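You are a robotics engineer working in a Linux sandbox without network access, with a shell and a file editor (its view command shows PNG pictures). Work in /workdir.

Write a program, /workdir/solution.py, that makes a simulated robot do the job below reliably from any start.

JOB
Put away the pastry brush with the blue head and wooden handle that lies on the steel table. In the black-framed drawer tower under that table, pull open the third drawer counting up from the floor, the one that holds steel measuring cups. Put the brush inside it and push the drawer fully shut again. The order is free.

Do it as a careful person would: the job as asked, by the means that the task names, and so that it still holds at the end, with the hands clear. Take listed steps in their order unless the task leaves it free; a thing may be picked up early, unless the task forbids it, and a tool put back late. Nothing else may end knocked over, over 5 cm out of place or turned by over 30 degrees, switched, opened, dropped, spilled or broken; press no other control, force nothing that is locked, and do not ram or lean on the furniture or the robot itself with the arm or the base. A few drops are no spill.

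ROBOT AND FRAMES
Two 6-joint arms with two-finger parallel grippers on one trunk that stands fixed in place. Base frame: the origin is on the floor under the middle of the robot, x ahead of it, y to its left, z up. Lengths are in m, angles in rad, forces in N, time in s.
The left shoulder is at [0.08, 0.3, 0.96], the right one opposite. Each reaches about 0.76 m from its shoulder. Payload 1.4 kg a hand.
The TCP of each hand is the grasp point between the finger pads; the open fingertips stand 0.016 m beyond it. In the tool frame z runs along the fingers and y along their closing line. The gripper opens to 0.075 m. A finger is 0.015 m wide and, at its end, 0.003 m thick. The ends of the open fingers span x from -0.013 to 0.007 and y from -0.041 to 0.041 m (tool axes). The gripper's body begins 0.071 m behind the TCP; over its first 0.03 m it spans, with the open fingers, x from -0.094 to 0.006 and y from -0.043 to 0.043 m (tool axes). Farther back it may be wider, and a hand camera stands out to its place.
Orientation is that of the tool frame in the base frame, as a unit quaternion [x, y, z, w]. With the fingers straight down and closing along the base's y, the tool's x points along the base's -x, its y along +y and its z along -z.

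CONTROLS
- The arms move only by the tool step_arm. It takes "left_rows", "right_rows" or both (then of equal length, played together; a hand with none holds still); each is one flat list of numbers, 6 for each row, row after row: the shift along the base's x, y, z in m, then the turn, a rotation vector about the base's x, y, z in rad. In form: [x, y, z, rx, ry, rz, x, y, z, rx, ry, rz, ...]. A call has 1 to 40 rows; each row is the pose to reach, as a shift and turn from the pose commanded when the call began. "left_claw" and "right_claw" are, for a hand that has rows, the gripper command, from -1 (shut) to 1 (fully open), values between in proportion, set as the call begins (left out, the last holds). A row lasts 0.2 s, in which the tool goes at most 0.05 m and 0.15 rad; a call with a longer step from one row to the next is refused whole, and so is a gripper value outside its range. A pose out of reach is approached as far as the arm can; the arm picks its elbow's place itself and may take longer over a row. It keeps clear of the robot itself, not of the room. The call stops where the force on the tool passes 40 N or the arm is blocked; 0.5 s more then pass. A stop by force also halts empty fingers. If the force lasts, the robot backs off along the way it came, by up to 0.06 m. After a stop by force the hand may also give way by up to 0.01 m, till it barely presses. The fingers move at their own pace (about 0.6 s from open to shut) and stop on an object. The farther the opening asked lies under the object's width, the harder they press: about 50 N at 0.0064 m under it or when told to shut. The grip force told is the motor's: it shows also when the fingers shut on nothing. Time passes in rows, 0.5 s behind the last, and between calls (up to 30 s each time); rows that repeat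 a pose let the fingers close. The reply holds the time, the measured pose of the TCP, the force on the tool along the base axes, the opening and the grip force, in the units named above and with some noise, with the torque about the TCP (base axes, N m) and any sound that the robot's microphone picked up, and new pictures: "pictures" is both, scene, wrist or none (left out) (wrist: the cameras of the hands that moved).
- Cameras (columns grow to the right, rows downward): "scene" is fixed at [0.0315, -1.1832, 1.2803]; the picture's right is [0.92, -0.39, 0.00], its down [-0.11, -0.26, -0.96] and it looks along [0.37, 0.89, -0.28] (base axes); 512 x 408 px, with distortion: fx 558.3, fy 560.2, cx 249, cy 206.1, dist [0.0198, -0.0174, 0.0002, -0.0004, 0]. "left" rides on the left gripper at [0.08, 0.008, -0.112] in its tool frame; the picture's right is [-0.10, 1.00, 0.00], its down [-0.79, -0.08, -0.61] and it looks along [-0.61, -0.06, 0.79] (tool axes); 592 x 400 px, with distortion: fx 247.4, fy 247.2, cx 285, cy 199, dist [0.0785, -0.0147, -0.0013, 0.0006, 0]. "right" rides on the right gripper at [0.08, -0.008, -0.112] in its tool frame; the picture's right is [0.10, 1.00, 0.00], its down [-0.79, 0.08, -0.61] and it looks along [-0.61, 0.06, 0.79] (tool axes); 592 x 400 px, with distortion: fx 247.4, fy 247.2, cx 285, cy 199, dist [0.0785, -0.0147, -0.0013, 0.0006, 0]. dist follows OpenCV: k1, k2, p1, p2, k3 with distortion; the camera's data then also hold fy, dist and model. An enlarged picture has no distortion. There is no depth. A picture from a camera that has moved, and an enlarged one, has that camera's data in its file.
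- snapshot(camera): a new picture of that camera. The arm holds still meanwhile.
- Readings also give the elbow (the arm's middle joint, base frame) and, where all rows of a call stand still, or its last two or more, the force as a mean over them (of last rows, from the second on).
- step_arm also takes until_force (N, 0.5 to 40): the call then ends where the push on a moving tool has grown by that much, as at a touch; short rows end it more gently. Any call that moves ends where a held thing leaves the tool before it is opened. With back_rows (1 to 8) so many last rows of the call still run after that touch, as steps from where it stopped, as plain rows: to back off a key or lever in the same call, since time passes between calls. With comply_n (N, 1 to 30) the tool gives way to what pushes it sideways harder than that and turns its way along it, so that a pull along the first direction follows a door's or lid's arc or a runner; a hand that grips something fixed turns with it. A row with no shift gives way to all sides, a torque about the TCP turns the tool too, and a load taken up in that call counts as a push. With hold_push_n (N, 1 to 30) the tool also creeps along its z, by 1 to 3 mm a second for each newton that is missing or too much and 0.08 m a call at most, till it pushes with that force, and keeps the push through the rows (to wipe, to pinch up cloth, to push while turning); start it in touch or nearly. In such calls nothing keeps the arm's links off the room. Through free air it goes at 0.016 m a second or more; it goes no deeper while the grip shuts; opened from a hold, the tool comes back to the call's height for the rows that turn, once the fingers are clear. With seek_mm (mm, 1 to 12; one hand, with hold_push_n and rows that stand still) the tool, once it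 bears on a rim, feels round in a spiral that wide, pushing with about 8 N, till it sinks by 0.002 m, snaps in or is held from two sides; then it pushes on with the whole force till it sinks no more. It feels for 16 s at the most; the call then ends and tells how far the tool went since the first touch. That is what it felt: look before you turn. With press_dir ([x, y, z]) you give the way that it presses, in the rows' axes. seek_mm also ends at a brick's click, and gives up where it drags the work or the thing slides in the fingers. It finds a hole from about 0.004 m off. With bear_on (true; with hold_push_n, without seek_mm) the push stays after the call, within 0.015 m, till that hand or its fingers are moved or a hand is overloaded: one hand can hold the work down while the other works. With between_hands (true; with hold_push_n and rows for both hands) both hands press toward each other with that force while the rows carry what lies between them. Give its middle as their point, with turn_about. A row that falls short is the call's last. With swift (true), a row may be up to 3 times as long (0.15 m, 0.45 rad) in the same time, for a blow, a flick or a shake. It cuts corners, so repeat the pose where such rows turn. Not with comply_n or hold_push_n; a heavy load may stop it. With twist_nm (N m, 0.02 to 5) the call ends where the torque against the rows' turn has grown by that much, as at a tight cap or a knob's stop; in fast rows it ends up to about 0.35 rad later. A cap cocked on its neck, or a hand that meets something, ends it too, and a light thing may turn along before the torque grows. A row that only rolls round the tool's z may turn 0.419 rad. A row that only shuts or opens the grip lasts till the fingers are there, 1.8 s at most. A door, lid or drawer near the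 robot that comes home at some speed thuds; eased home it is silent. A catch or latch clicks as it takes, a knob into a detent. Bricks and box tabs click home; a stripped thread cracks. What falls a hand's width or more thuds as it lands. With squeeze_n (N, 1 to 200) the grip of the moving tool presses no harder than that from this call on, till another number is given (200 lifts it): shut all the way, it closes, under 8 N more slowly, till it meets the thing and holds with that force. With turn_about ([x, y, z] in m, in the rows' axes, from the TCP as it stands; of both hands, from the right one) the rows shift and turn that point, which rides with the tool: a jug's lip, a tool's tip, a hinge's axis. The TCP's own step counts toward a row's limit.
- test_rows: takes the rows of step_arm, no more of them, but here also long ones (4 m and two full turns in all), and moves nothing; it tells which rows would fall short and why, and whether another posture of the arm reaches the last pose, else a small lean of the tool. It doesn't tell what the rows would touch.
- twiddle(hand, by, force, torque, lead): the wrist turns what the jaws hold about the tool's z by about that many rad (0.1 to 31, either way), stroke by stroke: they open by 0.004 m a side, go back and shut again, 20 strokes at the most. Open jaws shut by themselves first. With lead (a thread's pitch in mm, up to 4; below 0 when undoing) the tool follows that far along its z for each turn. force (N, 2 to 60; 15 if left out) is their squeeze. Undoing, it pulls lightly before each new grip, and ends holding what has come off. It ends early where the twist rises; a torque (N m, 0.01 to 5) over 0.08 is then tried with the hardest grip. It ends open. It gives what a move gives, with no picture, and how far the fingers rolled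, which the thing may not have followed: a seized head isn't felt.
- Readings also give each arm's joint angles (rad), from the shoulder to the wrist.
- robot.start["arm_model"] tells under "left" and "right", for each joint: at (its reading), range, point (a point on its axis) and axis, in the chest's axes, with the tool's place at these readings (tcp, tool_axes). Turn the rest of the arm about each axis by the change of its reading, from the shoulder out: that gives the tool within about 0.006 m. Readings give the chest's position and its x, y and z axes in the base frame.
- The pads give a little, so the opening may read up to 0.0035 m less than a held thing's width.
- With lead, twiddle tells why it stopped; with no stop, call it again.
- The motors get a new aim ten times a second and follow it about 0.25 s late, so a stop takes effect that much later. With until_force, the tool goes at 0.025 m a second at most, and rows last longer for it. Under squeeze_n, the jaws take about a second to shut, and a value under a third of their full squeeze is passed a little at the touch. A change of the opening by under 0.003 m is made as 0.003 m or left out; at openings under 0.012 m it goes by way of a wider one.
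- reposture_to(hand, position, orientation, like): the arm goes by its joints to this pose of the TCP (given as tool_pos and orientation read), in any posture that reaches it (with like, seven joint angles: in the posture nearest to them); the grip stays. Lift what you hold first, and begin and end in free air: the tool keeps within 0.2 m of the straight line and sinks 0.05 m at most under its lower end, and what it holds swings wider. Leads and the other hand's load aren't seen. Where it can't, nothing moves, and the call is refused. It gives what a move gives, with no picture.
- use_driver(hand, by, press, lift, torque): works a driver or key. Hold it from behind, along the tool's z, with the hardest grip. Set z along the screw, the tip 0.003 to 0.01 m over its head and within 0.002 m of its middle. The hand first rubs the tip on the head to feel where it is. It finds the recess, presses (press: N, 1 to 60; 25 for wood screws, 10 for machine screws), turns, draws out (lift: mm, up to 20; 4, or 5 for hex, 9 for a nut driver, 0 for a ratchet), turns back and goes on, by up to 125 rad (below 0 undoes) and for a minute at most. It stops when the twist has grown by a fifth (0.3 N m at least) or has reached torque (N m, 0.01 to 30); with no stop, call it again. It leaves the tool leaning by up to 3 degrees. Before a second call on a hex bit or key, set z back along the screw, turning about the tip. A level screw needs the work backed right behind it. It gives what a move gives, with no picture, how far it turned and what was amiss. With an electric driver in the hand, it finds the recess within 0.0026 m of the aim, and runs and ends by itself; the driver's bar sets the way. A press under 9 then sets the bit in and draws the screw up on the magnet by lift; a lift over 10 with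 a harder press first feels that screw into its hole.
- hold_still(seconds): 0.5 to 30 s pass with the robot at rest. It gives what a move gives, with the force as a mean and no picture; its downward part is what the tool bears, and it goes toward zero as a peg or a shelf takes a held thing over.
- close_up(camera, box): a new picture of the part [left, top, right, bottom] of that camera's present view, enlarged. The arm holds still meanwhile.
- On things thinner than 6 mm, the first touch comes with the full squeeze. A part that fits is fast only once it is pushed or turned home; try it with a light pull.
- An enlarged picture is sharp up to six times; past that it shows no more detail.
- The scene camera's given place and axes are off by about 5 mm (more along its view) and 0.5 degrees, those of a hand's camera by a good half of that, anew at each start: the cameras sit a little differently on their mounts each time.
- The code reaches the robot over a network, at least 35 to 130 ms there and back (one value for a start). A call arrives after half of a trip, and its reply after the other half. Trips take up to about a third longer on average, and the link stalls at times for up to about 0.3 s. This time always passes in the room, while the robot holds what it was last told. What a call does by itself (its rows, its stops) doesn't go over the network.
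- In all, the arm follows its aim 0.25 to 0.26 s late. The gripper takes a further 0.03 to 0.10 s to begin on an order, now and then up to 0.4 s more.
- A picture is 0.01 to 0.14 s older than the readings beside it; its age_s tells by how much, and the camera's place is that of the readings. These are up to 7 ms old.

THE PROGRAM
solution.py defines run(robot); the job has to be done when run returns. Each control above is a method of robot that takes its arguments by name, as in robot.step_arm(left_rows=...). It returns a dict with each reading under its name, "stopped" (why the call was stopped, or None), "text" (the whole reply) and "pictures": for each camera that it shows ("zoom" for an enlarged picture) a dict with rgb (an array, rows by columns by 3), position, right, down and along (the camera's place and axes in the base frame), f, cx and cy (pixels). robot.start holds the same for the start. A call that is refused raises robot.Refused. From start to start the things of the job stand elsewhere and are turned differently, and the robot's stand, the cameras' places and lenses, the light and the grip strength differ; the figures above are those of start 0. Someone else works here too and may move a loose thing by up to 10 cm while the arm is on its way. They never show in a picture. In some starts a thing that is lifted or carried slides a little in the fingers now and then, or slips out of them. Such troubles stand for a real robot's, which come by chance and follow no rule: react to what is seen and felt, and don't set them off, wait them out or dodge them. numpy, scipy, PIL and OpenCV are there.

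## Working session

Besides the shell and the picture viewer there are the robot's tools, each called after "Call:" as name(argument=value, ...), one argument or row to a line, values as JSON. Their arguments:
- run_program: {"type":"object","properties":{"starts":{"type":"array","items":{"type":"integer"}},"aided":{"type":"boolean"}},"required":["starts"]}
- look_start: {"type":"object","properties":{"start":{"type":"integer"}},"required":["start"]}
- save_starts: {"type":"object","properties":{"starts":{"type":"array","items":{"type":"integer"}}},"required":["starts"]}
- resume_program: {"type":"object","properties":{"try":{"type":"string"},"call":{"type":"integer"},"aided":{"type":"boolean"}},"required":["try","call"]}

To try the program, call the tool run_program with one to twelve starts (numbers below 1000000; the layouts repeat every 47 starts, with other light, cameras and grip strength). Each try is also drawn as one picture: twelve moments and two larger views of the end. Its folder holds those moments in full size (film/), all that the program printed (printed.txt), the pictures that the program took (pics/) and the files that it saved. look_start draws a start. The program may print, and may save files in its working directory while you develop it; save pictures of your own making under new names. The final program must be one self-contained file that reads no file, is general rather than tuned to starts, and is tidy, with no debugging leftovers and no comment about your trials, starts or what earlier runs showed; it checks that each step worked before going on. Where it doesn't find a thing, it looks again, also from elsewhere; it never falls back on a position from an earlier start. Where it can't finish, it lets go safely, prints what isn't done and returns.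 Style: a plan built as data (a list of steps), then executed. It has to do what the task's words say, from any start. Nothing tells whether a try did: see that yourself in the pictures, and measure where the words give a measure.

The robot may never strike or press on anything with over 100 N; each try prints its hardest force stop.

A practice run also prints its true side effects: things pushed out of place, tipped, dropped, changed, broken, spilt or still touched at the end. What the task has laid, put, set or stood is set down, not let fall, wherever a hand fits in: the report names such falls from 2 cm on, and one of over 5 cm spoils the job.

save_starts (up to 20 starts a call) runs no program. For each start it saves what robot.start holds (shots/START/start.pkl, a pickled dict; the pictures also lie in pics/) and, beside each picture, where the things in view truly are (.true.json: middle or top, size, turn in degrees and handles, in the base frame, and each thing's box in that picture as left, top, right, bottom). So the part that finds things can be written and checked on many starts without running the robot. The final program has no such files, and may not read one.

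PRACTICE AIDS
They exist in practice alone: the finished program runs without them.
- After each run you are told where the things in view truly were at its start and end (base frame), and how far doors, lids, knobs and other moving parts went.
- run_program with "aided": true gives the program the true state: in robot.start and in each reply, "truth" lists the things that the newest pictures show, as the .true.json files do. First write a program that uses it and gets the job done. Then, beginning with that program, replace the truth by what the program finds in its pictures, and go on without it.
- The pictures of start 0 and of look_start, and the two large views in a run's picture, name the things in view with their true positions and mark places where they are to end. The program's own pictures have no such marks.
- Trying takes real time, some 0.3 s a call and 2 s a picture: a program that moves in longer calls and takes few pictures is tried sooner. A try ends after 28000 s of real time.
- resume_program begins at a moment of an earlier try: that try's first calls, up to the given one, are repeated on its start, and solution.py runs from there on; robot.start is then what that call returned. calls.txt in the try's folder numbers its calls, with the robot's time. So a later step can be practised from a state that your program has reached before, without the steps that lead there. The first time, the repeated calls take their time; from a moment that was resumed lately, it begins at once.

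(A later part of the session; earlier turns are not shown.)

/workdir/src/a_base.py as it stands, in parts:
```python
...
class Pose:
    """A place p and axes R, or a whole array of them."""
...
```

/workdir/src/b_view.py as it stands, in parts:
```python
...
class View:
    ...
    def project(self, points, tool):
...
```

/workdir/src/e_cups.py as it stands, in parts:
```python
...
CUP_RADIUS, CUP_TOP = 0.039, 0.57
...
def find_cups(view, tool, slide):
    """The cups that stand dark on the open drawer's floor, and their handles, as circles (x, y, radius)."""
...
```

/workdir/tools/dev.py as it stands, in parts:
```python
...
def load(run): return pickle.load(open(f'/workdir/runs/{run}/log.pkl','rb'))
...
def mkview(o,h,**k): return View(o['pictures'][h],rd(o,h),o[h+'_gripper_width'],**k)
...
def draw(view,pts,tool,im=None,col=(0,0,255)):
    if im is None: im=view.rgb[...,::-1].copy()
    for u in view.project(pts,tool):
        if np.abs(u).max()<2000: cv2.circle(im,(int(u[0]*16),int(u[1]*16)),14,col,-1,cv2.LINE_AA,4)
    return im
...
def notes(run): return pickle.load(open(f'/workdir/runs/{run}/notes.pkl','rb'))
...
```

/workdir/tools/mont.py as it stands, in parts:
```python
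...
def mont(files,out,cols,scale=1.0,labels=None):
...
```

```bash
cd /workdir; cat tools/build.sh tools/rec.py tools/dev.py tools/notes.py tools/calls.py tools/t_dec.py; ls runs runs/013* | head -50
```

```text
#!/bin/bash
# usage: build.sh [experiment file]; "final" leaves the recorder and the debug lines out
cd /workdir
if [ "$1" = final ]; then cat src/*.py | grep -v '#dbg' > solution.py; else cat src/*.py $1 tools/rec.py > solution.py; fi
python -m py_compile solution.py && wc -l solution.py


# ---- practice recorder (not part of the final program)
import pickle as _pickle
class _Recorder:
    def __init__(s, robot):
        s._r = robot; s.start = robot.start; s.Refused = robot.Refused; s.log = [('start', {}, robot.start)]; s.notes = []
    def __getattr__(s, name):
        f = getattr(s._r, name)
        def call(**k):
            o = f(**k); s.log.append((name, k, o)); return o
        return call
def note(arm, tag, pose, **k):
    r = arm.rig.robot; t = arm.tool()
    r.notes.append(dict(i=len(r.log) - 1, tag=tag, hand=arm.hand, tool=(t.p, t.R), tower=(arm.rig.tower.p, arm.rig.tower.R), off=arm.offsets.copy(), slide=arm.rig.slide, pose=None if pose is None else (pose.p, pose.R), **k))
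def truthb(rig):
    b = [t for o in rig.robot.log for t in o[2].get('truth', []) if t['name'] == 'pastry brush']
    if not b: return ''
    b = b[-1]; return 'true', (rig.tower.inverse() @ Pose(b['centre'])).p, round(b['yaw'] - np.degrees(rig.tower.yaw)), b['tilt']
_run = run
def run(robot):
    np.set_printoptions(precision=4, suppress=True, linewidth=170)
    r = _Recorder(robot)
    try: _run(r)
    finally:
        _pickle.dump(r.log, open('log.pkl', 'wb')); _pickle.dump(r.notes, open('notes.pkl', 'wb'))
import sys,glob,pickle,json,time
sys.path.insert(0,'/workdir/tools')
for f in sorted(glob.glob('/workdir/src/*.py')): exec(compile(open(f).read(),f,'exec'),globals())
def note(*a,**k): pass
def truthb(r): return ''
np.set_printoptions(precision=3,suppress=True,linewidth=170)
from aik import truth
from mont import mont
def shot(s): return pickle.load(open(f'/workdir/shots/{s}/start.pkl','rb'))
def load(run): return pickle.load(open(f'/workdir/runs/{run}/log.pkl','rb'))
def rd(o,h): return Pose(o[h+'_tool_pos'],Rotation.from_quat(o[h+'_orientation']).as_matrix())
def mkview(o,h,**k): return View(o['pictures'][h],rd(o,h),o[h+'_gripper_width'],**k)
def true_tower(s):
    d=truth(s%47)['third tower drawer']; n=-unit(np.array(d['axis'])); H=np.array(d['handles'][0])+0.024*n
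    return flat_pose(H[0],H[1],0,np.arctan2(n[1],n[0]))
def draw(view,pts,tool,im=None,col=(0,0,255)):
    if im is None: im=view.rgb[...,::-1].copy()
    for u in view.project(pts,tool):
        if np.abs(u).max()<2000: cv2.circle(im,(int(u[0]*16),int(u[1]*16)),14,col,-1,cv2.LINE_AA,4)
    return im
class Fake:
    def __init__(s,start): s.start=start
def notes(run): return pickle.load(open(f'/workdir/runs/{run}/notes.pkl','rb'))
def calibrated(run,upto=None):
    """replays the tower sightings of a run"""
    L=load(run); rig=Rig(Fake(L[0][2]))
    for a in rig.arms:
        f=search_tower(a.view)
        if f: rig.sighted(a,f[0])
    for n in notes(run):
        if n['tag']=='tower':
            a=at(rig,L,n['i'],n['hand']); f=fit_tower(a.view,a.tool(),0,[0.015]*3+[0.04]*3+[1e-4],(14,10,8,6,4,3,2))
            if f[3]>0.6: rig.sighted(a,f[0])
    return rig,L
def at(rig,L,i,hand):
    a=[a for a in rig.arms if a.hand==hand][0]; a.read(L[i][2]); a.view=View(L[i][2]['pictures'][hand],a.reading,a.opening); return a
def true_brush(s):
    b=truth(s%47)['pastry brush']; return true_tower(s).inverse()@flat_pose(*b['centre'][:2],0.9,np.radians(b['yaw']))
from dev import *
# usage: notes.py cols scale tags run[:from[:to]] ...
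ims=[];lab=[];tags=sys.argv[3].split(',')
for arg in sys.argv[4:]:
    r,*k=arg.split(':'); L=load(r); lo=int(k[0]) if k else 0; hi=int(k[1]) if len(k)>1 else 10**6
    for n in notes(r):
        if (n['tag'] in tags or tags==['all']) and lo<=n['i']<=hi:
            v=mkview(L[n['i']][2],n['hand']); t=Pose(*n['tool']); im=v.rgb[...,::-1].copy(); extra=''
            if n.get('pose') is not None:
                B=Pose(*n['pose']); rel=B.inverse()@t; im=draw(v,brush_outline((rel@v.mount).p)[0],rel,im); extra=' z%.3f'%B.p[2]
            if n['tag']=='tower':
                t=Pose(*n['fit']); eye=(t@v.mount).p; rows=front_edges(eye); sl=n['fslide']
                if sl>0.05: rows=np.vstack([rows[(rows[:,0]!=THIRD)&~hidden_by(drawer_block(sl)[0],rows[:,2:5],eye)],drawer_edges(eye,sl)])
                P=rows[:,2:5]+sl*np.outer((rows[:,0]==THIRD)*rows[:,1],-EX); im=draw(v,P[~behind_table(P,eye)],t,im)
            if 'count' in n: extra+=' %d %.2f'%(n['count'],n['share'])
            ims.append(im); lab.append(f"{r[9:]}:{n['i']} {n['hand'][0]} {n['tag']}"+extra)
mont(ims,'/workdir/view/a.png',int(sys.argv[1]),float(sys.argv[2]),lab)
from dev import *
r,lo,hi=sys.argv[1],int(sys.argv[2]),int(sys.argv[3]); L=load(r)
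for i in range(lo,min(hi+1,len(L))):
    n,k,o=L[i]; h='left' if 'left_rows' in k else 'right'; rows=np.array(k.get(h+'_rows',[0]*6)).reshape(-1,6)
    print(i,h[0],'t%.1f'%o['t'],len(rows),'last',np.round(rows[-1]*1000).astype(int),{a:b for a,b in k.items() if 'rows' not in a},'pos',np.array(o[h+'_tool_pos']),'q',np.array(o[h+'_joint angles'])[MOVING_JOINTS],'F',o[h+'_ft_force'],'w',o[h+'_gripper_width'],o[h+'_grip_force'],(o['stopped'] or '')[:60], o.get('sound',''))
from dev import *
rig=Rig(Fake(shot(0))); rig.slide=0.262
rig.cups=np.array([[0.106,0.055,0.039],[0.16,0.061,0.008],[0.19,0.064,0.008],[0.127,-0.076,0.039],[0.181,-0.066,0.008],[0.21,-0.059,0.008]])-[rig.slide,0,0]
rig.spots=drawer_spots(rig)
import os,io,contextlib
cache=pickle.load(open('pl.pkl','rb')) if os.path.exists('pl.pkl') else {}
def setup(s):
    rig.tower=true_tower(s); rig.brush=true_brush(s); key=tuple(rig.tower.p.round(2))
    if key not in cache: cache[key]={a.hand: np.array([best_placing(a, CARRYING.tools[k], w,6)[0] for k, w in enumerate(CARRYING.width)]) for a in rig.arms}; pickle.dump(cache,open('pl.pkl','wb'))
    rig.room=cache[key]
def decide():
    merits = np.array([carrying_merit(arm, rig.brush[None])[0] for arm in rig.arms]); i,k=np.unravel_index(np.argmax(merits), merits.shape)
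    if merits.max()>0: return 'D',f'{rig.arms[i].hand} {CARRYING.station[k]} {np.degrees(CARRYING.pitch[k]).round()} {merits.max():.3f}'
    m,a,k=plan_shift(rig)
    f=io.StringIO()
    with contextlib.redirect_stdout(f): r=[plan_rake(x)[0] for x in rig.arms]
    if max(m,*r)==-np.inf: return 'X',''
    if m>=max(r): return 'S',f'{m:.2f} {a.hand} {SHIFTING.station[k]} {np.degrees([SHIFTING.pitch[k],SHIFTING.skew[k],SHIFTING.tilt[k]])} (rake {max(r):.2f})'
    return 'R',f.getvalue().split('\n')[np.argmax(r)]+f' (shift {m:.2f})'
if __name__=='__main__':
  for s in map(int,sys.argv[1:]):
    setup(s); print(s,*decide())
runs:
003_start0
004_start0
005_start0
005_start3
005_start9
006_start5
007_start5
008_start36
008_start8
009_start47
009_start50
009_start54
009_start56
010_start50
010_start51
010_start56
011_start50
011_start56
012_start47
012_start50
012_start51
012_start52
013_start47
013_start51
013_start52
013_start72
013_start80
013_start82

runs/013_start47:
calls.txt
film
film.png
log.pkl
notes.pkl
pics
printed.txt
solution.py

runs/013_start51:
calls.txt
film
film.png
log.pkl
notes.pkl
pics
printed.txt
solution.py
```

```bash
cd /workdir; for s in 52 72 82; do echo "#### $s"; cut -c1-220 runs/013_start$s/printed.txt | head -90; done
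```

```text
#### 52
== find the drawer tower 1
  sight left 1 190 0.95 0.0 [-5.2166 -1.173   1.1629 -0.9301 -1.4049 -0.4678]
  sight left 1 169 0.91 0.0 [-0.7658  7.3922 -0.4494  0.4911 -0.105  -0.3624]
  sight right 2 40 0.17 0.0 [-32.275    8.1799 -10.0155   0.596   -2.3519  -1.7749]
  sight right 2 170 0.9 0.0 [-5.6664  0.1527 16.1345  1.9912 -2.9228  0.2633]
  sight right 1 156 0.87 0.0001 [-5.2144 -2.8996  4.5954 -0.0251 -1.2747  0.0544]
== pull the third drawer open 14
stroke left [-0.024  0.03   0.59 ] 0 0.0 [30. 70.] 0.033
  sight left 1 134 0.88 0.0001 [-0.954   6.2218 -1.1188 -0.5075 -0.4796 -0.481 ]
 at [ 0.4135 -0.6135 -0.8499 -0.9297  5.6474 -2.6633] [-3.5705  2.2475  4.2   ]
 gripped 0.0096 [ 0.272   0.1347 -0.4466  7.9922  0.5111 -3.9237] [-7.449  3.899  6.1  ]
 pulled 0.2684382323220596 0.0096 [ 3.1851 -1.1423 -5.9   ]
== find room beside the measuring cups 29
  sight left 2 45 0.79 0.2627 [ 8.0116 -2.8397 -2.4128  0.5279 -0.5333  0.6524]
cups []
  sight left 1 80 0.87 0.263 [ 4.4797 -5.5171 -2.6576  0.5455 -0.6921  0.0141]
cups [0.106 0.052 0.039]
{'left': [11, 13, 13, 14, 11, 13, 12, 12, 12, 13, 14, 12, 11, 13, 13, 13], 'right': [11, 13, 14, 14, 11, 12, 13, 11, 11, 13, 13, 12, 11, 13, 13, 14]}
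== pick up the brush 34
brush [ 0.0779 -0.1815  0.8887] -179.8813705981315 ('true', array([ 0.0555, -0.1887,  0.906 ]), -181, 0)
 pinch right station 0.078 pitch/skew/tilt [50.  0.  0.]
  close 60 0.91 0.3748009826569336 [ 4.5848 -1.9075  1.7619  0.1303  0.392  -0.1683]
  touch [ 1.9521 -0.0058 -2.3132  0.0295  0.0137  0.2026] [-1.1147 -1.2874  3.8   ] elbow 0.6899336999535743
  closed 0.0354 0.036
== lay the brush in the drawer 51
  grip 48 50 [ 3.2609 -3.5405  1.7009 -0.1494 -1.4218 -1.6571] 0.0354 ('true', array([0.1353, 0.0584, 0.656 ]), 3, 0)
place 0.0133 [ 0.1605 -0.0295  0.5264] [-156.3414   -5.0669   -0.487 ] [-0.1255 -0.0483  1.    ]
  sight right 2 59 0.67 0.263 [11.6165 43.0736  9.6719 -3.6304 -0.7103 -4.2365]
  grip 47 50 [-1.3796 -1.66   -0.764  -0.1578  0.4211 -0.0163] 0.0354 ('true', array([-0.5364, -0.1749,  0.984 ]), -180, 79)
place 0.0132 [ 0.1564 -0.0398  0.5264] [-177.6266   -5.0769   -0.4831] [-0.1793  0.      1.    ]
Could not lay the brush in the drawer: row 2 steps farther than a row can; nothing moved.
== see that the brush lies inside 55
Could not see that the brush lies inside: the brush is not to be seen in the drawer.
== pick up the brush 55
Could not pick up the brush: row 2 steps farther than a row can; nothing moved.
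== see that the brush lies inside 55
Could not see that the brush lies inside: the brush is not to be seen in the drawer.
== pick up the brush 55
Could not pick up the brush: row 2 steps farther than a row can; nothing moved.
== see that the brush lies inside 55
Could not see that the brush lies inside: the brush is not to be seen in the drawer.
== pick up the brush 55
Could not pick up the brush: row 2 steps farther than a row can; nothing moved.
== see that the brush lies inside 55
Could not see that the brush lies inside: the brush is not to be seen in the drawer.
== put the brush back on the table 55
Could not put the brush back on the table: row 2 steps farther than a row can; nothing moved.
== push the drawer shut 55
stroke left [0.    0.115 0.59 ] 1 0.0 [20. 65.] 0.035
Could not push the drawer shut: row 2 steps farther than a row can; nothing moved.
== take the hands away 55
Could not take the hands away: row 2 steps farther than a row can; nothing moved.
Not done: see that the brush lies inside; push the drawer shut; take the hands away
#### 72
== find the drawer tower 1
  sight left 2 176 0.91 0.0 [ 2.0995  2.7601 -9.1864 -0.9482  2.8701  0.8989]
  sight left 1 175 0.92 0.0 [ 0.9802 -3.7052  1.2783  0.087   1.2124  1.0347]
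  sight right 1 226 0.95 0.0 [-10.9658  -0.9132  -0.2178  -0.3502  -0.7131  -0.5941]
  sight right 1 148 0.86 -0.0 [-5.4855  3.2191 -2.2721  0.1225 -0.1229 -0.2234]
== pull the third drawer open 12
stroke right [-0.024 -0.05   0.59 ] 0 31.5 [35. 15.] 0.012
  sight right 1 138 0.83 0.0 [-6.8613  4.9205  2.4372 -0.2907 -0.2851  0.1642]
 at [ 6.5819 -2.657   1.5349 -2.971  11.0694 -0.7913] [-13.1882  -8.9667  11.    ]
 gripped 0.0146 [  2.3653  -3.8949  -4.8846 -12.3996  31.5271  -4.9615] [-14.2763 -11.2875  11.5   ]
Could not pull the third drawer open: the fingers missed the bar.
== pull the third drawer open 20
stroke right [-0.024 -0.05   0.59 ] 0 31.5 [35. 15.] 0.012
  sight right 1 131 0.82 0.0 [-1.4364 -1.0352  0.1814 -0.1883  0.0774 -0.2473]
 at [ 4.4401 -0.316   2.5115  2.3811  7.1149  2.3826] [-11.0143  -9.3298  10.2   ]
 gripped 0.0135 [  0.4232  -2.3566  -3.4037  14.6805  46.1692 -16.371 ] [-10.0999  -9.6955  10.    ]
 pulled 0.2781040469130229 0.0104 [1.874  2.6624 2.1   ]
== find room beside the measuring cups 30
  sight right 16 71 0.76 0.2699 [-1.279  -5.1387 -7.3369 -0.0126 -0.7844  0.2706]
cups [ 0.106  0.054  0.039  0.128 -0.076  0.039]
{'left': [-15, -15, -15, -15, -15, -15, -15, -15, -15, -15, -15, -15, -15, -15, -15, -15], 'right': [6, 5, 5, 7, 4, 6, 3, 4, 2, 2, 0, 0, 3, 4, 4, 4]}
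== pick up the brush 33
brush [ 0.1392 -0.2434  0.8984] -34.12878847315521 ('true', array([ 0.1355, -0.2462,  0.906 ]), -35, 0)
 rake? left merit -inf station -0.078 pull 0.090 gap -0.030 across 0.01 swerve/pitch/roll [-30.  25. -90.]
 rake? right merit 0.74 station -0.078 pull 0.032 gap 0.019 across 0.97 swerve/pitch/roll [ 10.  46. -75.]
 shift merit 0.3572142975335429
brush [ 0.1369 -0.2362  0.9015] -33.492605249804484 ('true', array([ 0.1355, -0.2462,  0.906 ]), -35, 0)
 rake? left merit -inf station -0.078 pull 0.090 gap -0.030 across 0.01 swerve/pitch/roll [-30.  25. -90.]
 rake? right merit 0.77 station -0.078 pull 0.036 gap 0.020 across 1.00 swerve/pitch/roll [ 20.  46. -75.]
 shift merit 0.3778095277521729
brush [ 0.1464 -0.2408  0.8966] -34.18064050440436 ('true', array([ 0.1355, -0.2462,  0.906 ]), -35, 0)
 rake? left merit -inf station -0.078 pull 0.090 gap -0.030 across 0.00 swerve/pitch/roll [-30.  25. -90.]
 rake? right merit 0.74 station -0.078 pull 0.031 gap 0.028 across 1.00 swerve/pitch/roll [ 20.  46. -90.]
 shift merit 0.2775513407932336
brush [ 0.1363 -0.2363  0.9023] -33.52757306484981 ('true', array([ 0.1355, -0.2462,  0.906 ]), -35, 0)
 rake? left merit -inf station -0.078 pull 0.090 gap -0.030 across 0.01 swerve/pitch/roll [-30.  25. -90.]
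 rake? right merit 0.77 station -0.078 pull 0.036 gap 0.020 across 1.00 swerve/pitch/roll [ 20.  46. -75.]
 shift merit 0.3836157257163928
brush [ 0.1369 -0.236   0.9016] -33.508693181641824 ('true', array([ 0.1355, -0.2462,  0.906 ]), -35, 0)
 rake? left merit -inf station -0.078 pull 0.090 gap -0.030 across 0.01 swerve/pitch/roll [-30.  25. -90.]
 rake? right merit 0.77 station -0.078 pull 0.036 gap 0.019 across 1.00 swerve/pitch/roll [ 20.  46. -75.]
 shift merit 0.37834822591926476
brush [ 0.1377 -0.2356  0.9015] -33.856497849850996 ('true', array([ 0.1355, -0.2462,  0.906 ]), -35, 0)
 rake? left merit -inf station -0.078 pull 0.090 gap -0.030 across 0.00 swerve/pitch/roll [-30.  25. -90.]
 rake? right merit 0.76 station -0.078 pull 0.043 gap 0.029 across 0.97 swerve/pitch/roll [ 10.  46. -90.]
 shift merit 0.37736991784860763
brush [ 0.1374 -0.236   0.9015] -33.63686830084463 ('true', array([ 0.1355, -0.2462,  0.906 ]), -35, 0)
 rake? left merit -inf station -0.078 pull 0.090 gap -0.030 across 0.01 swerve/pitch/roll [-30.  25. -90.]
 rake? right merit 0.76 station -0.078 pull 0.036 gap 0.019 across 1.00 swerve/pitch/roll [ 20.  46. -75.]
 shift merit 0.3752421940786008
brush [ 0.1435 -0.2397  0.8964] -34.22299259275218 ('true', array([ 0.1355, -0.2462,  0.906 ]), -35, 0)
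 rake? left merit -inf station -0.078 pull 0.090 gap -0.030 across 0.00 swerve/pitch/roll [-30.  25. -90.]
 rake? right merit 0.75 station -0.078 pull 0.032 gap 0.030 across 1.00 swerve/pitch/roll [ 20.  46. -90.]
 shift merit 0.28500286958782006
brush [ 0.1379 -0.2363  0.9011] -33.538682768218735 ('true', array([ 0.1355, -0.2462,  0.906 ]), -35, 0)
 rake? left merit -inf station -0.078 pull 0.090 gap -0.030 across 0.01 swerve/pitch/roll [-30.  25. -90.]
 rake? right merit 0.76 station -0.078 pull 0.036 gap 0.019 across 1.00 swerve/pitch/roll [ 20.  46. -75.]
 shift merit 0.37349245165320544
brush [ 0.1367 -0.2364  0.9022] -33.623662389498385 ('true', array([ 0.1355, -0.2462,  0.906 ]), -35, 0)
 rake? left merit -inf station -0.078 pull 0.090 gap -0.030 across 0.01 swerve/pitch/roll [-30.  25. -90.]
 rake? right merit 0.77 station -0.078 pull 0.036 gap 0.020 across 1.00 swerve/pitch/roll [ 20.  46. -75.]
 shift merit 0.3825581217104399
brush [ 0.145  -0.2409  0.8979] -34.01601877769632 ('true', array([ 0.1355, -0.2462,  0.906 ]), -35, 0)
 rake? left merit -inf station -0.078 pull 0.090 gap -0.030 across 0.01 swerve/pitch/roll [-30.  25. -90.]
 rake? right merit 0.74 station -0.078 pull 0.030 gap 0.030 across 1.00 swerve/pitch/roll [ 20.  46. -90.]
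 shift merit 0.2819922980445596
brush [ 0.1365 -0.2363  0.902 ] -33.64756230128407 ('true', array([ 0.1355, -0.2462,  0.906 ]), -35, 0)
 rake? left merit -inf station -0.078 pull 0.090 gap -0.030 across 0.01 swerve/pitch/roll [-30.  25. -90.]
 rake? right merit 0.77 station -0.078 pull 0.036 gap 0.020 across 1.00 swerve/pitch/roll [ 20.  46. -75.]
 shift merit 0.37957887159720793
brush [ 0.1375 -0.2358  0.9017] -33.6446563257073 ('true', array([ 0.1355, -0.2462,  0.906 ]), -35, 0)
 rake? left merit -inf station -0.078 pull 0.090 gap -0.030 across 0.01 swerve/pitch/roll [-30.  25. -90.]
 rake? right merit 0.76 station -0.078 pull 0.036 gap 0.018 across 1.00 swerve/pitch/roll [ 20.  46. -75.]
 shift merit 0.3790645124302736
brush [ 0.1475 -0.2413  0.8965] -34.46499819541127 ('true', array([ 0.1355, -0.2462,  0.906 ]), -35, 0)
 rake? left merit -inf station -0.078 pull 0.090 gap -0.030 across 0.00 swerve/pitch/roll [-30.  25. -90.]
 rake? right merit 0.74 station -0.078 pull 0.035 gap 0.023 across 0.97 swerve/pitch/roll [ 10.  46. -90.]
 shift merit 0.27224277867936986
Could not pick up the brush: the fingers got no good hold of the brush.
== see that the brush lies inside 146
  sight right 2 72 0.78 0.2756 [  6.3963 -18.5745  -0.7998  -0.2602  -0.1915   0.114 ]
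  sight right 16 69 0.73 0.2695 [-0.953  -3.6157 -6.162   0.2197 -0.4682  0.2089]
  sight left 16 79 0.7 0.2719 [ 2.3281  5.1524  1.2846 -0.1309  0.8252  0.2804]
  sight left 1 82 0.8 0.2716 [ 4.326  -2.6854 -1.6156  0.3868  0.2205 -0.2934]
Could not see that the brush lies inside: the brush is not to be seen in the drawer.
== pick up the brush 157
brush [ 0.1409 -0.2433  0.8969] -33.9477144420829 ('true', array([ 0.1373, -0.2465,  0.906 ]), -34, 0)
 rake? left merit -inf station -0.078 pull 0.090 gap -0.030 across 0.01 swerve/pitch/roll [-30.  25. -90.]
 rake? right merit 0.74 station -0.078 pull 0.032 gap 0.019 across 0.97 swerve/pitch/roll [ 10.  46. -75.]
 shift merit 0.3514727053187943
#### 82
== find the drawer tower 1
  sight left 1 180 0.91 0.0 [-3.0844  0.9192  0.0248  0.607  -0.4798 -0.0388]
  sight left 1 162 0.92 0.0 [-3.5947 -3.825   0.5193  0.3964 -0.7863 -0.5142]
  sight right 1 182 0.84 0.0 [ 2.462   0.7059 -0.2501 -1.1692 -1.2914 -0.4944]
  sight right 1 164 0.92 0.0 [ 3.0428 -6.4848 -2.042  -0.5585 -0.0352  0.4375]
== pull the third drawer open 12
stroke left [-0.024  0.05   0.59 ] 1 -4.5 [30. 50.] 0.031
  sight left 1 101 0.84 0.0 [-2.4478  0.7724 -0.3427  0.2721 -0.3487  0.4352]
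 at [ 2.3419  0.3271  1.9765  2.4128 -3.6639  1.5347] [-6.6007  0.1749  4.8   ]
 gripped 0.0099 [ 0.1531  0.3398 -0.6339  4.6652 10.8005  0.1645] [-5.8996 -0.1225  4.5   ]
 pulled 0.27465766734481445 0.0096 [ 2.7057 -1.4897 -6.    ]
== find room beside the measuring cups 23
  sight left 1 59 1.0 0.2624 [ 3.2696 -0.7621 -5.8691 -0.1094 -0.656  -0.3489]
cups [ 0.122 -0.076  0.039  0.104  0.054  0.039]
{'left': [11, 12, 11, 11, 10, 10, 11, 9, 5, 4, 6, 5, 4, 4, 6, 6], 'right': [5, 6, 3, 3, 4, 6, 2, -2, 3, 3, 1, 0, 3, 3, 4, 0]}
== pick up the brush 26
brush [ 0.0901 -0.2149  0.894 ] -131.07521016625546 ('true', array([ 0.0756, -0.2134,  0.906 ]), -131, 0)
 rake? left merit -inf station -0.078 pull 0.090 gap -0.032 across 0.97 swerve/pitch/roll [-30.  25. -90.]
 rake? right merit -inf station -0.078 pull 0.090 gap -0.030 across 0.89 swerve/pitch/roll [-30.  25. -90.]
 shift merit -inf
Could not pick up the brush: the brush lies out of reach.
== see that the brush lies inside 30
  sight left 1 79 0.94 0.2684 [ 0.2676 -0.8168 -4.3659  0.0616 -0.8426 -0.0466]
  sight left 1 57 1.0 0.2618 [ 4.825   1.1702 -5.0281 -0.075  -0.365  -0.0123]
  sight right 2 85 0.93 0.2733 [ 2.3524  6.6203 -6.5095 -0.037  -1.0545 -0.1496]
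  sight right 1 73 0.87 0.2678 [ 4.5877 -1.2348 -6.8354  0.2646 -0.8332  0.4084]
Could not see that the brush lies inside: the brush is not to be seen in the drawer.
== pick up the brush 42
brush [ 0.0789 -0.2162  0.8984] -129.79216519141468 ('true', array([ 0.0775, -0.2126,  0.906 ]), -131, 0)
 rake? left merit -inf station -0.078 pull 0.090 gap -0.032 across 0.97 swerve/pitch/roll [-30.  25. -90.]
 rake? right merit -inf station -0.078 pull 0.090 gap -0.031 across 0.90 swerve/pitch/roll [-30.  25. -90.]
 shift merit -inf
Could not pick up the brush: the brush lies out of reach.
== see that the brush lies inside 45
  sight left 1 61 1.0 0.2618 [ 3.8073  1.1919 -4.062  -0.0426 -0.267   0.0018]
  sight left 1 82 0.89 0.2669 [ 0.1726 -2.4326 -3.7245  0.0196 -0.3881 -0.2716]
  sight right 1 79 0.91 0.2686 [ 2.3314  1.918  -4.5125 -0.1905 -0.893   0.1215]
  sight right 1 52 1.0 0.2616 [ 8.1596 -0.8215 -3.2194 -0.0349 -0.036  -0.5219]
Could not see that the brush lies inside: the brush is not to be seen in the drawer.
== pick up the brush 57
brush [ 0.0818 -0.2164  0.8966] -129.91401358860625 ('true', array([ 0.0787, -0.2124,  0.906 ]), -131, 0)
 rake? left merit -inf station -0.078 pull 0.090 gap -0.033 across 0.97 swerve/pitch/roll [-30.  25. -90.]
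 rake? right merit -inf station -0.078 pull 0.090 gap -0.031 across 0.90 swerve/pitch/roll [-30.  25. -90.]
 shift merit -inf
Could not pick up the brush: the brush lies out of reach.
== see that the brush lies inside 60
  sight left 1 82 0.94 0.2674 [ 0.3357 -1.4353 -1.9065  0.0985 -0.542   0.0724]
  sight left 1 59 1.0 0.2619 [ 3.2864  0.8868 -3.2208  0.0164 -0.1962  0.051 ]
  sight right 1 74 0.89 0.2676 [ 2.5864  2.4759 -2.6228 -0.323  -0.6139  0.0398]
  sight right 1 52 1.0 0.2624 [ 6.1256 -0.4795 -1.9148 -0.0926  0.0381 -0.4612]
Could not see that the brush lies inside: the brush is not to be seen in the drawer.
== pick up the brush 72
brush [ 0.0828 -0.2162  0.8972] -129.99337332881484 ('true', array([ 0.0797, -0.212 ,  0.906 ]), -131, 0)
 rake? left merit -inf station -0.078 pull 0.090 gap -0.033 across 0.97 swerve/pitch/roll [-30.  25. -90.]
 rake? right merit -inf station -0.078 pull 0.090 gap -0.031 across 0.90 swerve/pitch/roll [-30.  25. -90.]
 shift merit -inf
Could not pick up the brush: the brush lies out of reach.
== see that the brush lies inside 75
  sight left 1 58 1.0 0.2609 [ 4.1857  0.592  -2.7671  0.0518 -0.0775  0.1301]
  sight left 1 79 0.89 0.2671 [-1.5538 -1.4578 -2.5044 -0.1597 -0.3431 -0.4179]
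  sight right 1 74 0.89 0.2684 [ 1.1118  2.1633 -1.7677 -0.2389 -0.5809  0.1609]
  sight right 1 53 1.0 0.2616 [ 6.3689 -0.6365 -1.2923 -0.0463  0.152  -0.3837]
Could not see that the brush lies inside: the brush is not to be seen in the drawer.
== put the brush back on the table 87
== push the drawer shut 87
stroke left [0.    0.115 0.59 ] 1 0.0 [25. 40.] 0.032
 home -0.0012561453458653123 [-5.4975 -0.5271  3.9   ] stopped in row 10 (left hand): the force on the tool changed by as muc
  sight left 1 77 0.92 0.0016 [-4.5293 -3.6704 -0.1892  0.3781 -0.3907  1.4123]
== take the hands away 96
Not done: see that the brush lies inside
```

View /workdir/runs/013_start72/film.png

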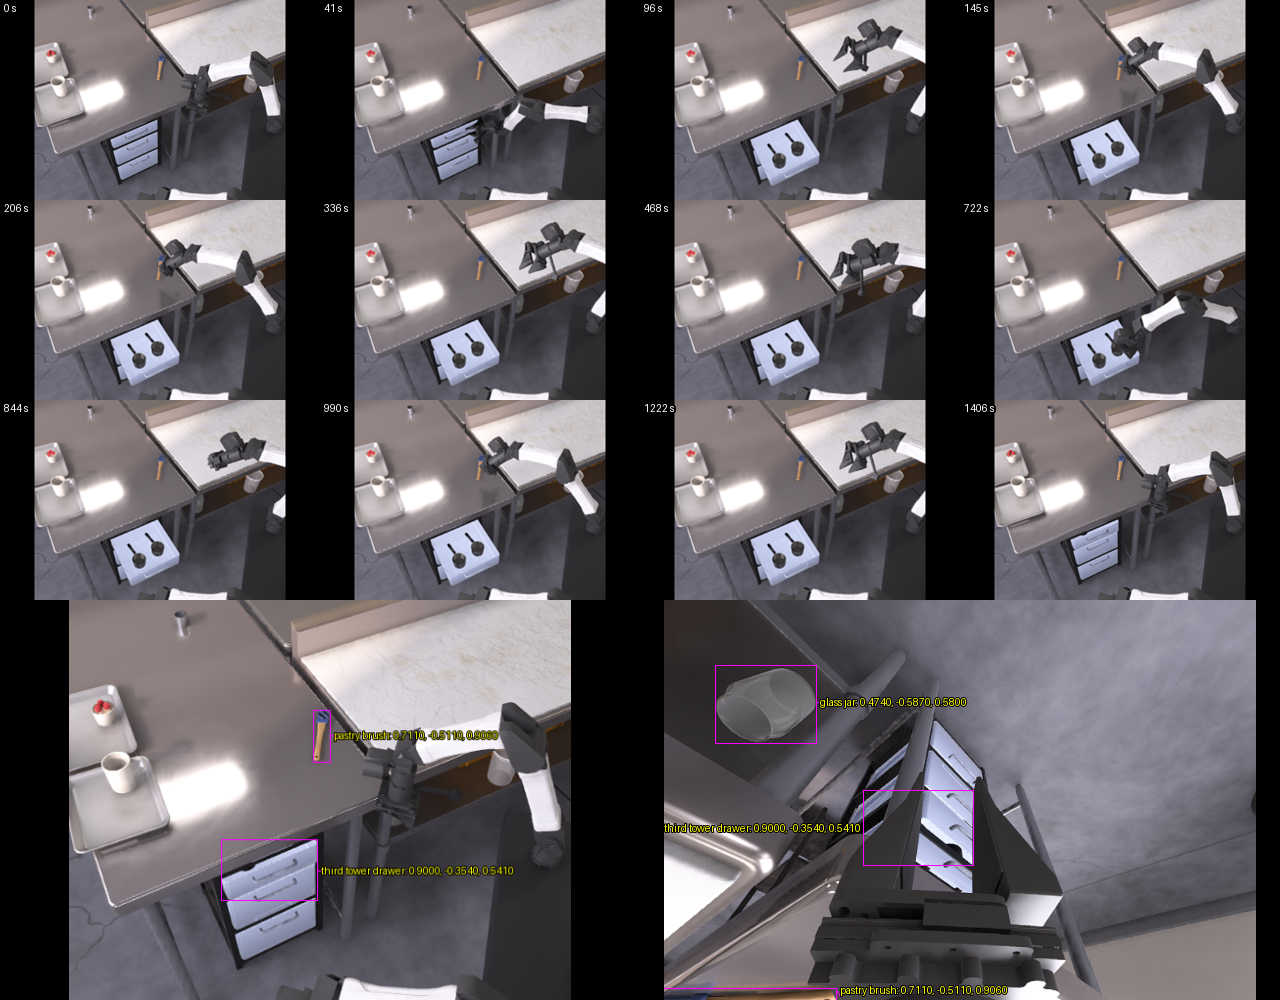

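```bash
cd /workdir/tools; cat t_list.py; python t_list.py 2>&1 | head -50; cat aik.py mont.py; ls ../shots | sort -n | tr '\n' ' '
```

```text
from dev import *
for s in range(37):
    T=true_tower(s); b=truth(s).get('pastry brush')
    if b is None: print(s,'none'); continue
    c=np.array(b['centre']); l=T.inverse().place(c[None])[0]
    d=c[:2]-[0.06,-0.3]; dl=c[:2]-[0.06,0.3]
    print(s,'T',T.p[:2],'brush base',c[:2],'tower',l[:2],'yaw',b['yaw'],'rR %.2f az %.0f rL %.2f'%(np.hypot(*d),np.degrees(np.arctan2(d[1],d[0])),np.hypot(*dl)), 'z',c[2])
0 T [0.623 0.086] brush base [ 0.577 -0.137] tower [-0.046 -0.223] yaw 14.0 rR 0.54 az 17 rL 0.68 z 0.906
1 T [0.673 0.036] brush base [ 0.649 -0.201] tower [-0.024 -0.237] yaw -23.0 rR 0.60 az 10 rL 0.77 z 0.906
2 T [ 0.623 -0.014] brush base [ 0.699 -0.191] tower [ 0.076 -0.177] yaw 15.0 rR 0.65 az 10 rL 0.81 z 0.906
3 T [ 0.623 -0.114] brush base [ 0.761 -0.156] tower [ 0.138 -0.042] yaw 149.0 rR 0.72 az 12 rL 0.84 z 0.906
4 T [0.673 0.036] brush base [ 0.696 -0.192] tower [ 0.023 -0.228] yaw -46.0 rR 0.65 az 10 rL 0.80 z 0.906
5 T [0.623 0.036] brush base [ 0.693 -0.152] tower [ 0.07  -0.188] yaw -180.0 rR 0.65 az 13 rL 0.78 z 0.906
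6 T [0.623 0.036] brush base [ 0.575 -0.174] tower [-0.048 -0.21 ] yaw -101.0 rR 0.53 az 14 rL 0.70 z 0.906
7 T [0.623 0.086] brush base [0.736 0.021] tower [ 0.113 -0.065] yaw 111.0 rR 0.75 az 25 rL 0.73 z 0.906
8 T [0.673 0.036] brush base [ 0.677 -0.162] tower [ 0.004 -0.198] yaw -169.0 rR 0.63 az 13 rL 0.77 z 0.906
9 T [0.673 0.036] brush base [ 0.65  -0.108] tower [-0.023 -0.144] yaw -125.0 rR 0.62 az 18 rL 0.72 z 0.906
10 T [0.673 0.036] brush base [ 0.668 -0.154] tower [-0.005 -0.19 ] yaw 29.0 rR 0.63 az 14 rL 0.76 z 0.906
11 T [0.623 0.036] brush base [ 0.588 -0.089] tower [-0.035 -0.125] yaw 133.0 rR 0.57 az 22 rL 0.66 z 0.906
12 T [0.623 0.136] brush base [0.652 0.09 ] tower [ 0.029 -0.046] yaw 180.0 rR 0.71 az 33 rL 0.63 z 0.906
13 T [0.673 0.086] brush base [ 0.682 -0.192] tower [ 0.009 -0.278] yaw -25.0 rR 0.63 az 10 rL 0.79 z 0.906
14 T [0.623 0.086] brush base [ 0.611 -0.162] tower [-0.012 -0.248] yaw 41.0 rR 0.57 az 14 rL 0.72 z 0.906
15 T [0.673 0.036] brush base [ 0.604 -0.163] tower [-0.069 -0.199] yaw 75.0 rR 0.56 az 14 rL 0.71 z 0.906
16 T [0.673 0.036] brush base [ 0.673 -0.189] tower [ 0.    -0.225] yaw 164.0 rR 0.62 az 10 rL 0.78 z 0.906
17 T [0.673 0.036] brush base [ 0.609 -0.191] tower [-0.064 -0.227] yaw -9.0 rR 0.56 az 11 rL 0.74 z 0.906
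18 T [0.623 0.086] brush base [ 0.567 -0.106] tower [-0.056 -0.192] yaw -174.0 rR 0.54 az 21 rL 0.65 z 0.906
19 T [0.673 0.086] brush base [0.626 0.018] tower [-0.047 -0.068] yaw 173.0 rR 0.65 az 29 rL 0.63 z 0.906
20 T [0.723 0.086] brush base [ 0.659 -0.025] tower [-0.064 -0.111] yaw 40.0 rR 0.66 az 25 rL 0.68 z 0.906
21 T [0.673 0.036] brush base [ 0.618 -0.113] tower [-0.055 -0.149] yaw 119.0 rR 0.59 az 19 rL 0.69 z 0.906
22 T [0.673 0.086] brush base [ 0.694 -0.118] tower [ 0.021 -0.204] yaw -27.0 rR 0.66 az 16 rL 0.76 z 0.906
23 T [0.623 0.086] brush base [ 0.619 -0.036] tower [-0.004 -0.122] yaw 40.0 rR 0.62 az 25 rL 0.65 z 0.906
24 T [0.623 0.036] brush base [ 0.571 -0.082] tower [-0.052 -0.118] yaw 32.0 rR 0.56 az 23 rL 0.64 z 0.906
25 T [ 0.784 -0.238] brush base [ 0.711 -0.511] tower [ 0.141 -0.245] yaw -79.0 rR 0.68 az -18 rL 1.04 z 0.906
26 T [ 0.673 -0.064] brush base [ 0.65  -0.181] tower [-0.023 -0.117] yaw -51.0 rR 0.60 az 11 rL 0.76 z 0.906
27 T [ 0.623 -0.014] brush base [ 0.667 -0.079] tower [ 0.044 -0.065] yaw 120.0 rR 0.65 az 20 rL 0.72 z 0.906
28 T [0.623 0.086] brush base [0.617 0.004] tower [-0.006 -0.082] yaw 4.0 rR 0.63 az 29 rL 0.63 z 0.906
29 T [ 0.623 -0.014] brush base [ 0.719 -0.127] tower [ 0.096 -0.113] yaw -168.0 rR 0.68 az 15 rL 0.79 z 0.906
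30 T [0.673 0.086] brush base [ 0.649 -0.008] tower [-0.024 -0.094] yaw -82.0 rR 0.66 az 26 rL 0.66 z 0.906
31 T [0.673 0.036] brush base [ 0.657 -0.171] tower [-0.016 -0.207] yaw 63.0 rR 0.61 az 12 rL 0.76 z 0.906
32 T [0.673 0.086] brush base [ 0.597 -0.053] tower [-0.076 -0.139] yaw 120.0 rR 0.59 az 25 rL 0.64 z 0.906
33 T [0.623 0.086] brush base [ 0.706 -0.143] tower [ 0.083 -0.229] yaw -69.0 rR 0.66 az 14 rL 0.78 z 0.906
34 T [ 0.623 -0.014] brush base [ 0.718 -0.111] tower [ 0.095 -0.097] yaw 130.0 rR 0.68 az 16 rL 0.78 z 0.906
35 T [0.723 0.086] brush base [ 0.8   -0.128] tower [ 0.077 -0.214] yaw -131.0 rR 0.76 az 13 rL 0.85 z 0.906
36 T [ 0.623 -0.014] brush base [ 0.627 -0.034] tower [ 0.004 -0.02 ] yaw 64.0 rR 0.63 az 25 rL 0.66 z 0.906
import numpy as np, pickle, json
from scipy.spatial.transform import Rotation as Rot
np.set_printoptions(precision=3,suppress=True,linewidth=170)
def rv(v): return Rot.from_rotvec(v).as_matrix()
def truth(s):
    T={}
    for c in ('scene','left','right'):
        for t in json.load(open(f'/workdir/shots/{s}/pics/000_{c}.true.json'))['things']: T[t['name']]=t
    return T
RNG=np.array([[-2.58,3.02],[-1.536,2.059],[0.035,3.054],[-1.536,1.536],[0.035,3.107],[-2.059,2.059]])
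def ik(p,R,side):
    """side +1 left, -1 right. returns q (..,6), margin of reach, joints' places"""
    p=np.asarray(p,float); x=R[...,0]; z=R[...,2]
    W=p-0.1663*z-0.044*x-np.array([0.06,0.3*side,0.96])
    az=np.arctan2(W[...,1],W[...,0]); e=np.stack([np.cos(az),np.sin(az),0*az],-1); n=np.stack([-np.sin(az),np.cos(az),0*az],-1)
    zr=np.sum(z*e,-1); zn=np.sum(z*n,-1); pit=np.arctan2(-z[...,2],zr)
    r=np.hypot(W[...,0],W[...,1])-0.02-0.0739*np.cos(pit); h=W[...,2]+0.0739*np.sin(pit)
    D=np.hypot(r,h); a=0.264; b=np.hypot(0.245,0.06); off=np.arctan2(0.06,0.245)
    bend=np.arccos(np.clip((D*D-a*a-b*b)/(2*a*b),-1,1))
    q2=np.arctan2(r,h)-np.arctan2(b*np.sin(bend),a+b*np.cos(bend)); q3=bend+off
    q4=pit+np.pi/2-q2-q3
    up=np.sin(pit)[...,None]*e+np.cos(pit)[...,None]*np.array([0,0,1.])
    q6=np.arctan2(np.sum(x*np.cross(z,-up),-1),np.sum(x*-up,-1))
    q=np.stack([-side*az,q2,q3,q4,np.pi/2+side*np.arcsin(np.clip(zn,-1,1)),-side*q6],-1)
    return q,a+b-D
def margin(p,R,side):
    q,m=ik(p,R,side)
    return np.minimum(np.minimum(q-RNG[:,0],RNG[:,1]-q).min(-1)/0.08,m/0.006)
def hand_pts(w):
    P=[]
    for s in(-1,1):
        P+=[[x,s*y,0.016] for x in(-0.008,0.007) for y in(w/2,w/2+0.003)]
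        P+=[[-0.005,s*(w/2+0.034),-0.053],[-0.085,s*(w/2+0.01),-0.06],[-0.094,s*0.05,-0.071],[0.006,s*0.05,-0.071]]
    P+=[[0.08+a,b,-0.112+c] for a in(-0.018,0.018) for b in(-0.025,0.025) for c in(-0.018,0.018)]
    return np.array(P)
import sys,cv2,numpy as np
def mont(files,out,cols,scale=1.0,labels=None):
    ims=[cv2.imread(f) if isinstance(f,str) else f for f in files]
    h=max(i.shape[0] for i in ims); w=max(i.shape[1] for i in ims)
    rows=(len(ims)+cols-1)//cols
    M=np.zeros((rows*h,cols*w,3),np.uint8)
    for k,i in enumerate(ims):
        i=i.copy()
        if labels: cv2.putText(i,str(labels[k]),(5,22),0,0.7,(0,255,255),2)
        M[k//cols*h:k//cols*h+i.shape[0],k%cols*w:k%cols*w+i.shape[1]]=i
    if scale!=1: M=cv2.resize(M,None,fx=scale,fy=scale,interpolation=cv2.INTER_AREA)
    cv2.imwrite(out,M)
if __name__=='__main__':
    mont(sys.argv[4:],sys.argv[1],int(sys.argv[2]),float(sys.argv[3]),[f.split('/')[-1][:-4] for f in sys.argv[4:]])
0 1 2 3 4 5 6 7 8 9 10 11 12 13 14 15 16 17 18 19 20 21 22 23 24 25 26 27 28 29 30 31 32 33 34 35 36 
```

```bash
cd /workdir/tools; python notes.py 3 0.75 brush 013_start72:30:62
```

```text
(no output)
```

View /workdir/view/a.png

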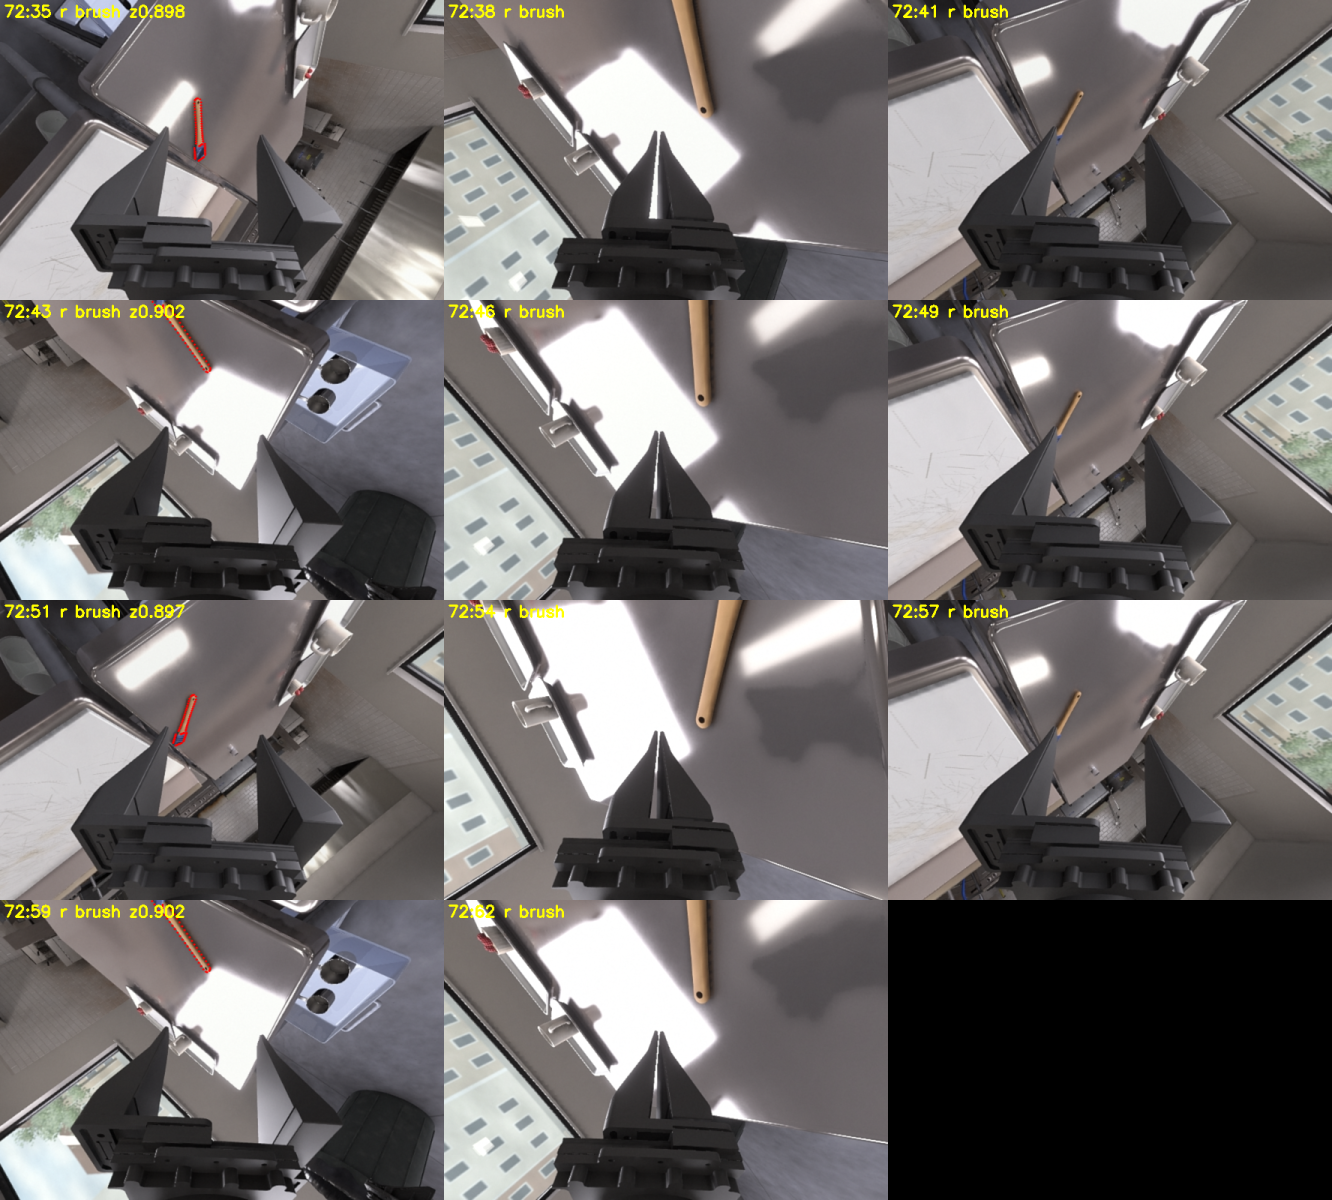

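```bash
cd /workdir/tools; cat > t_cups.py <<'E'
from dev import *
import os
def drawer_views():
    if os.path.exists('dv.pkl'): return pickle.load(open('dv.pkl','rb'))
    out=[]
    for d in sorted(glob.glob('/workdir/runs/01[1-9]*')+glob.glob('/workdir/runs/0[2-9]*')):
        r=d.split('/')[-1]
        if not os.path.exists(d+'/notes.pkl'): continue
        L=load(r); k=0
        for n in notes(r):
            if n['tag']=='tower' and n.get('fslide',0)>0.2 and n['share']>=0.7 and L[n['i']][2][n['hand']+'_gripper_width']>0.07:
                o=L[n['i']][2]; k+=1
                if k>5: break
                out.append((r,n,{'pictures':{n['hand']:o['pictures'][n['hand']]},**{a:b for a,b in o.items() if a.startswith(n['hand']) or a=='truth'}}))
    pickle.dump(out,open('dv.pkl','wb')); return out
if __name__=='__main__':
  ims=[];lab=[]
  for r,n,o in drawer_views():
    v=mkview(o,n['hand']); t=Pose(*n['fit']); sl=n['fslide']; t0=time.time()
    c=find_cups(v,t,sl); print(r,n['i'],'%.3f'%sl,(c+[sl,0,0])[::5,:2].ravel(),'%.2fs'%(time.time()-t0))
    im=v.rgb[...,::-1].copy()
    for x,y,rr in c:
        a=np.linspace(0,6.28,24 if rr>0.02 else 6); im=draw(v,np.c_[x+rr*np.cos(a),y+rr*np.sin(a),0*a+CUP_TOP],t,im)
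    u=v.project(np.array([[0.13-sl,0,0.55]]),t)[0].astype(int); x0=np.clip(u[0]-150,0,292); y0=np.clip(u[1]-130,0,140)
    ims.append(im[y0:y0+260,x0:x0+300]); lab.append(f"{r[1:3]}/{r[9:]}:{n['i']}")
  mont(ims,'/workdir/view/a.png',6,0.9,lab)
E
python t_cups.py
```

```text
012_start47 26 0.248 [ 0.108  0.052  0.128 -0.078] 0.11s
012_start50 22 0.249 [ 0.104  0.054  0.124 -0.076] 0.08s
012_start51 24 0.249 [ 0.124 -0.078  0.104  0.054] 0.08s
012_start52 23 0.257 [ 0.128 -0.076  0.106  0.054] 0.08s
013_start47 24 0.256 [ 0.124 -0.078  0.104  0.054] 0.08s
013_start47 62 0.254 [ 0.124 -0.078  0.104  0.054] 0.08s
013_start51 25 0.258 [ 0.124 -0.076  0.104  0.054] 0.08s
013_start51 80 0.264 [ 0.13  -0.078  0.11   0.052] 0.09s
013_start52 31 0.263 [] 0.08s
013_start52 33 0.263 [0.106 0.052] 0.10s
013_start72 32 0.270 [ 0.106  0.054  0.128 -0.076] 0.08s
013_start72 148 0.276 [ 0.132 -0.086  0.11   0.046] 0.09s
013_start72 150 0.270 [ 0.106  0.054  0.128 -0.076] 0.09s
013_start72 156 0.272 [] 0.09s
013_start72 277 0.276 [ 0.132 -0.086  0.112  0.044] 0.09s
013_start80 45 0.260 [ 0.126 -0.076  0.104  0.054] 0.08s
013_start80 126 0.269 [ 0.132 -0.078  0.11   0.052] 0.09s
013_start82 25 0.262 [ 0.122 -0.076  0.104  0.054] 0.12s
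013_start82 33 0.268 [ 0.126 -0.078  0.106  0.052] 0.12s
013_start82 35 0.262 [ 0.124 -0.076  0.104  0.054] 0.12s
013_start82 39 0.273 [ 0.132 -0.076  0.112  0.054] 0.12s
013_start82 41 0.268 [ 0.128 -0.076  0.106  0.054] 0.09s
```

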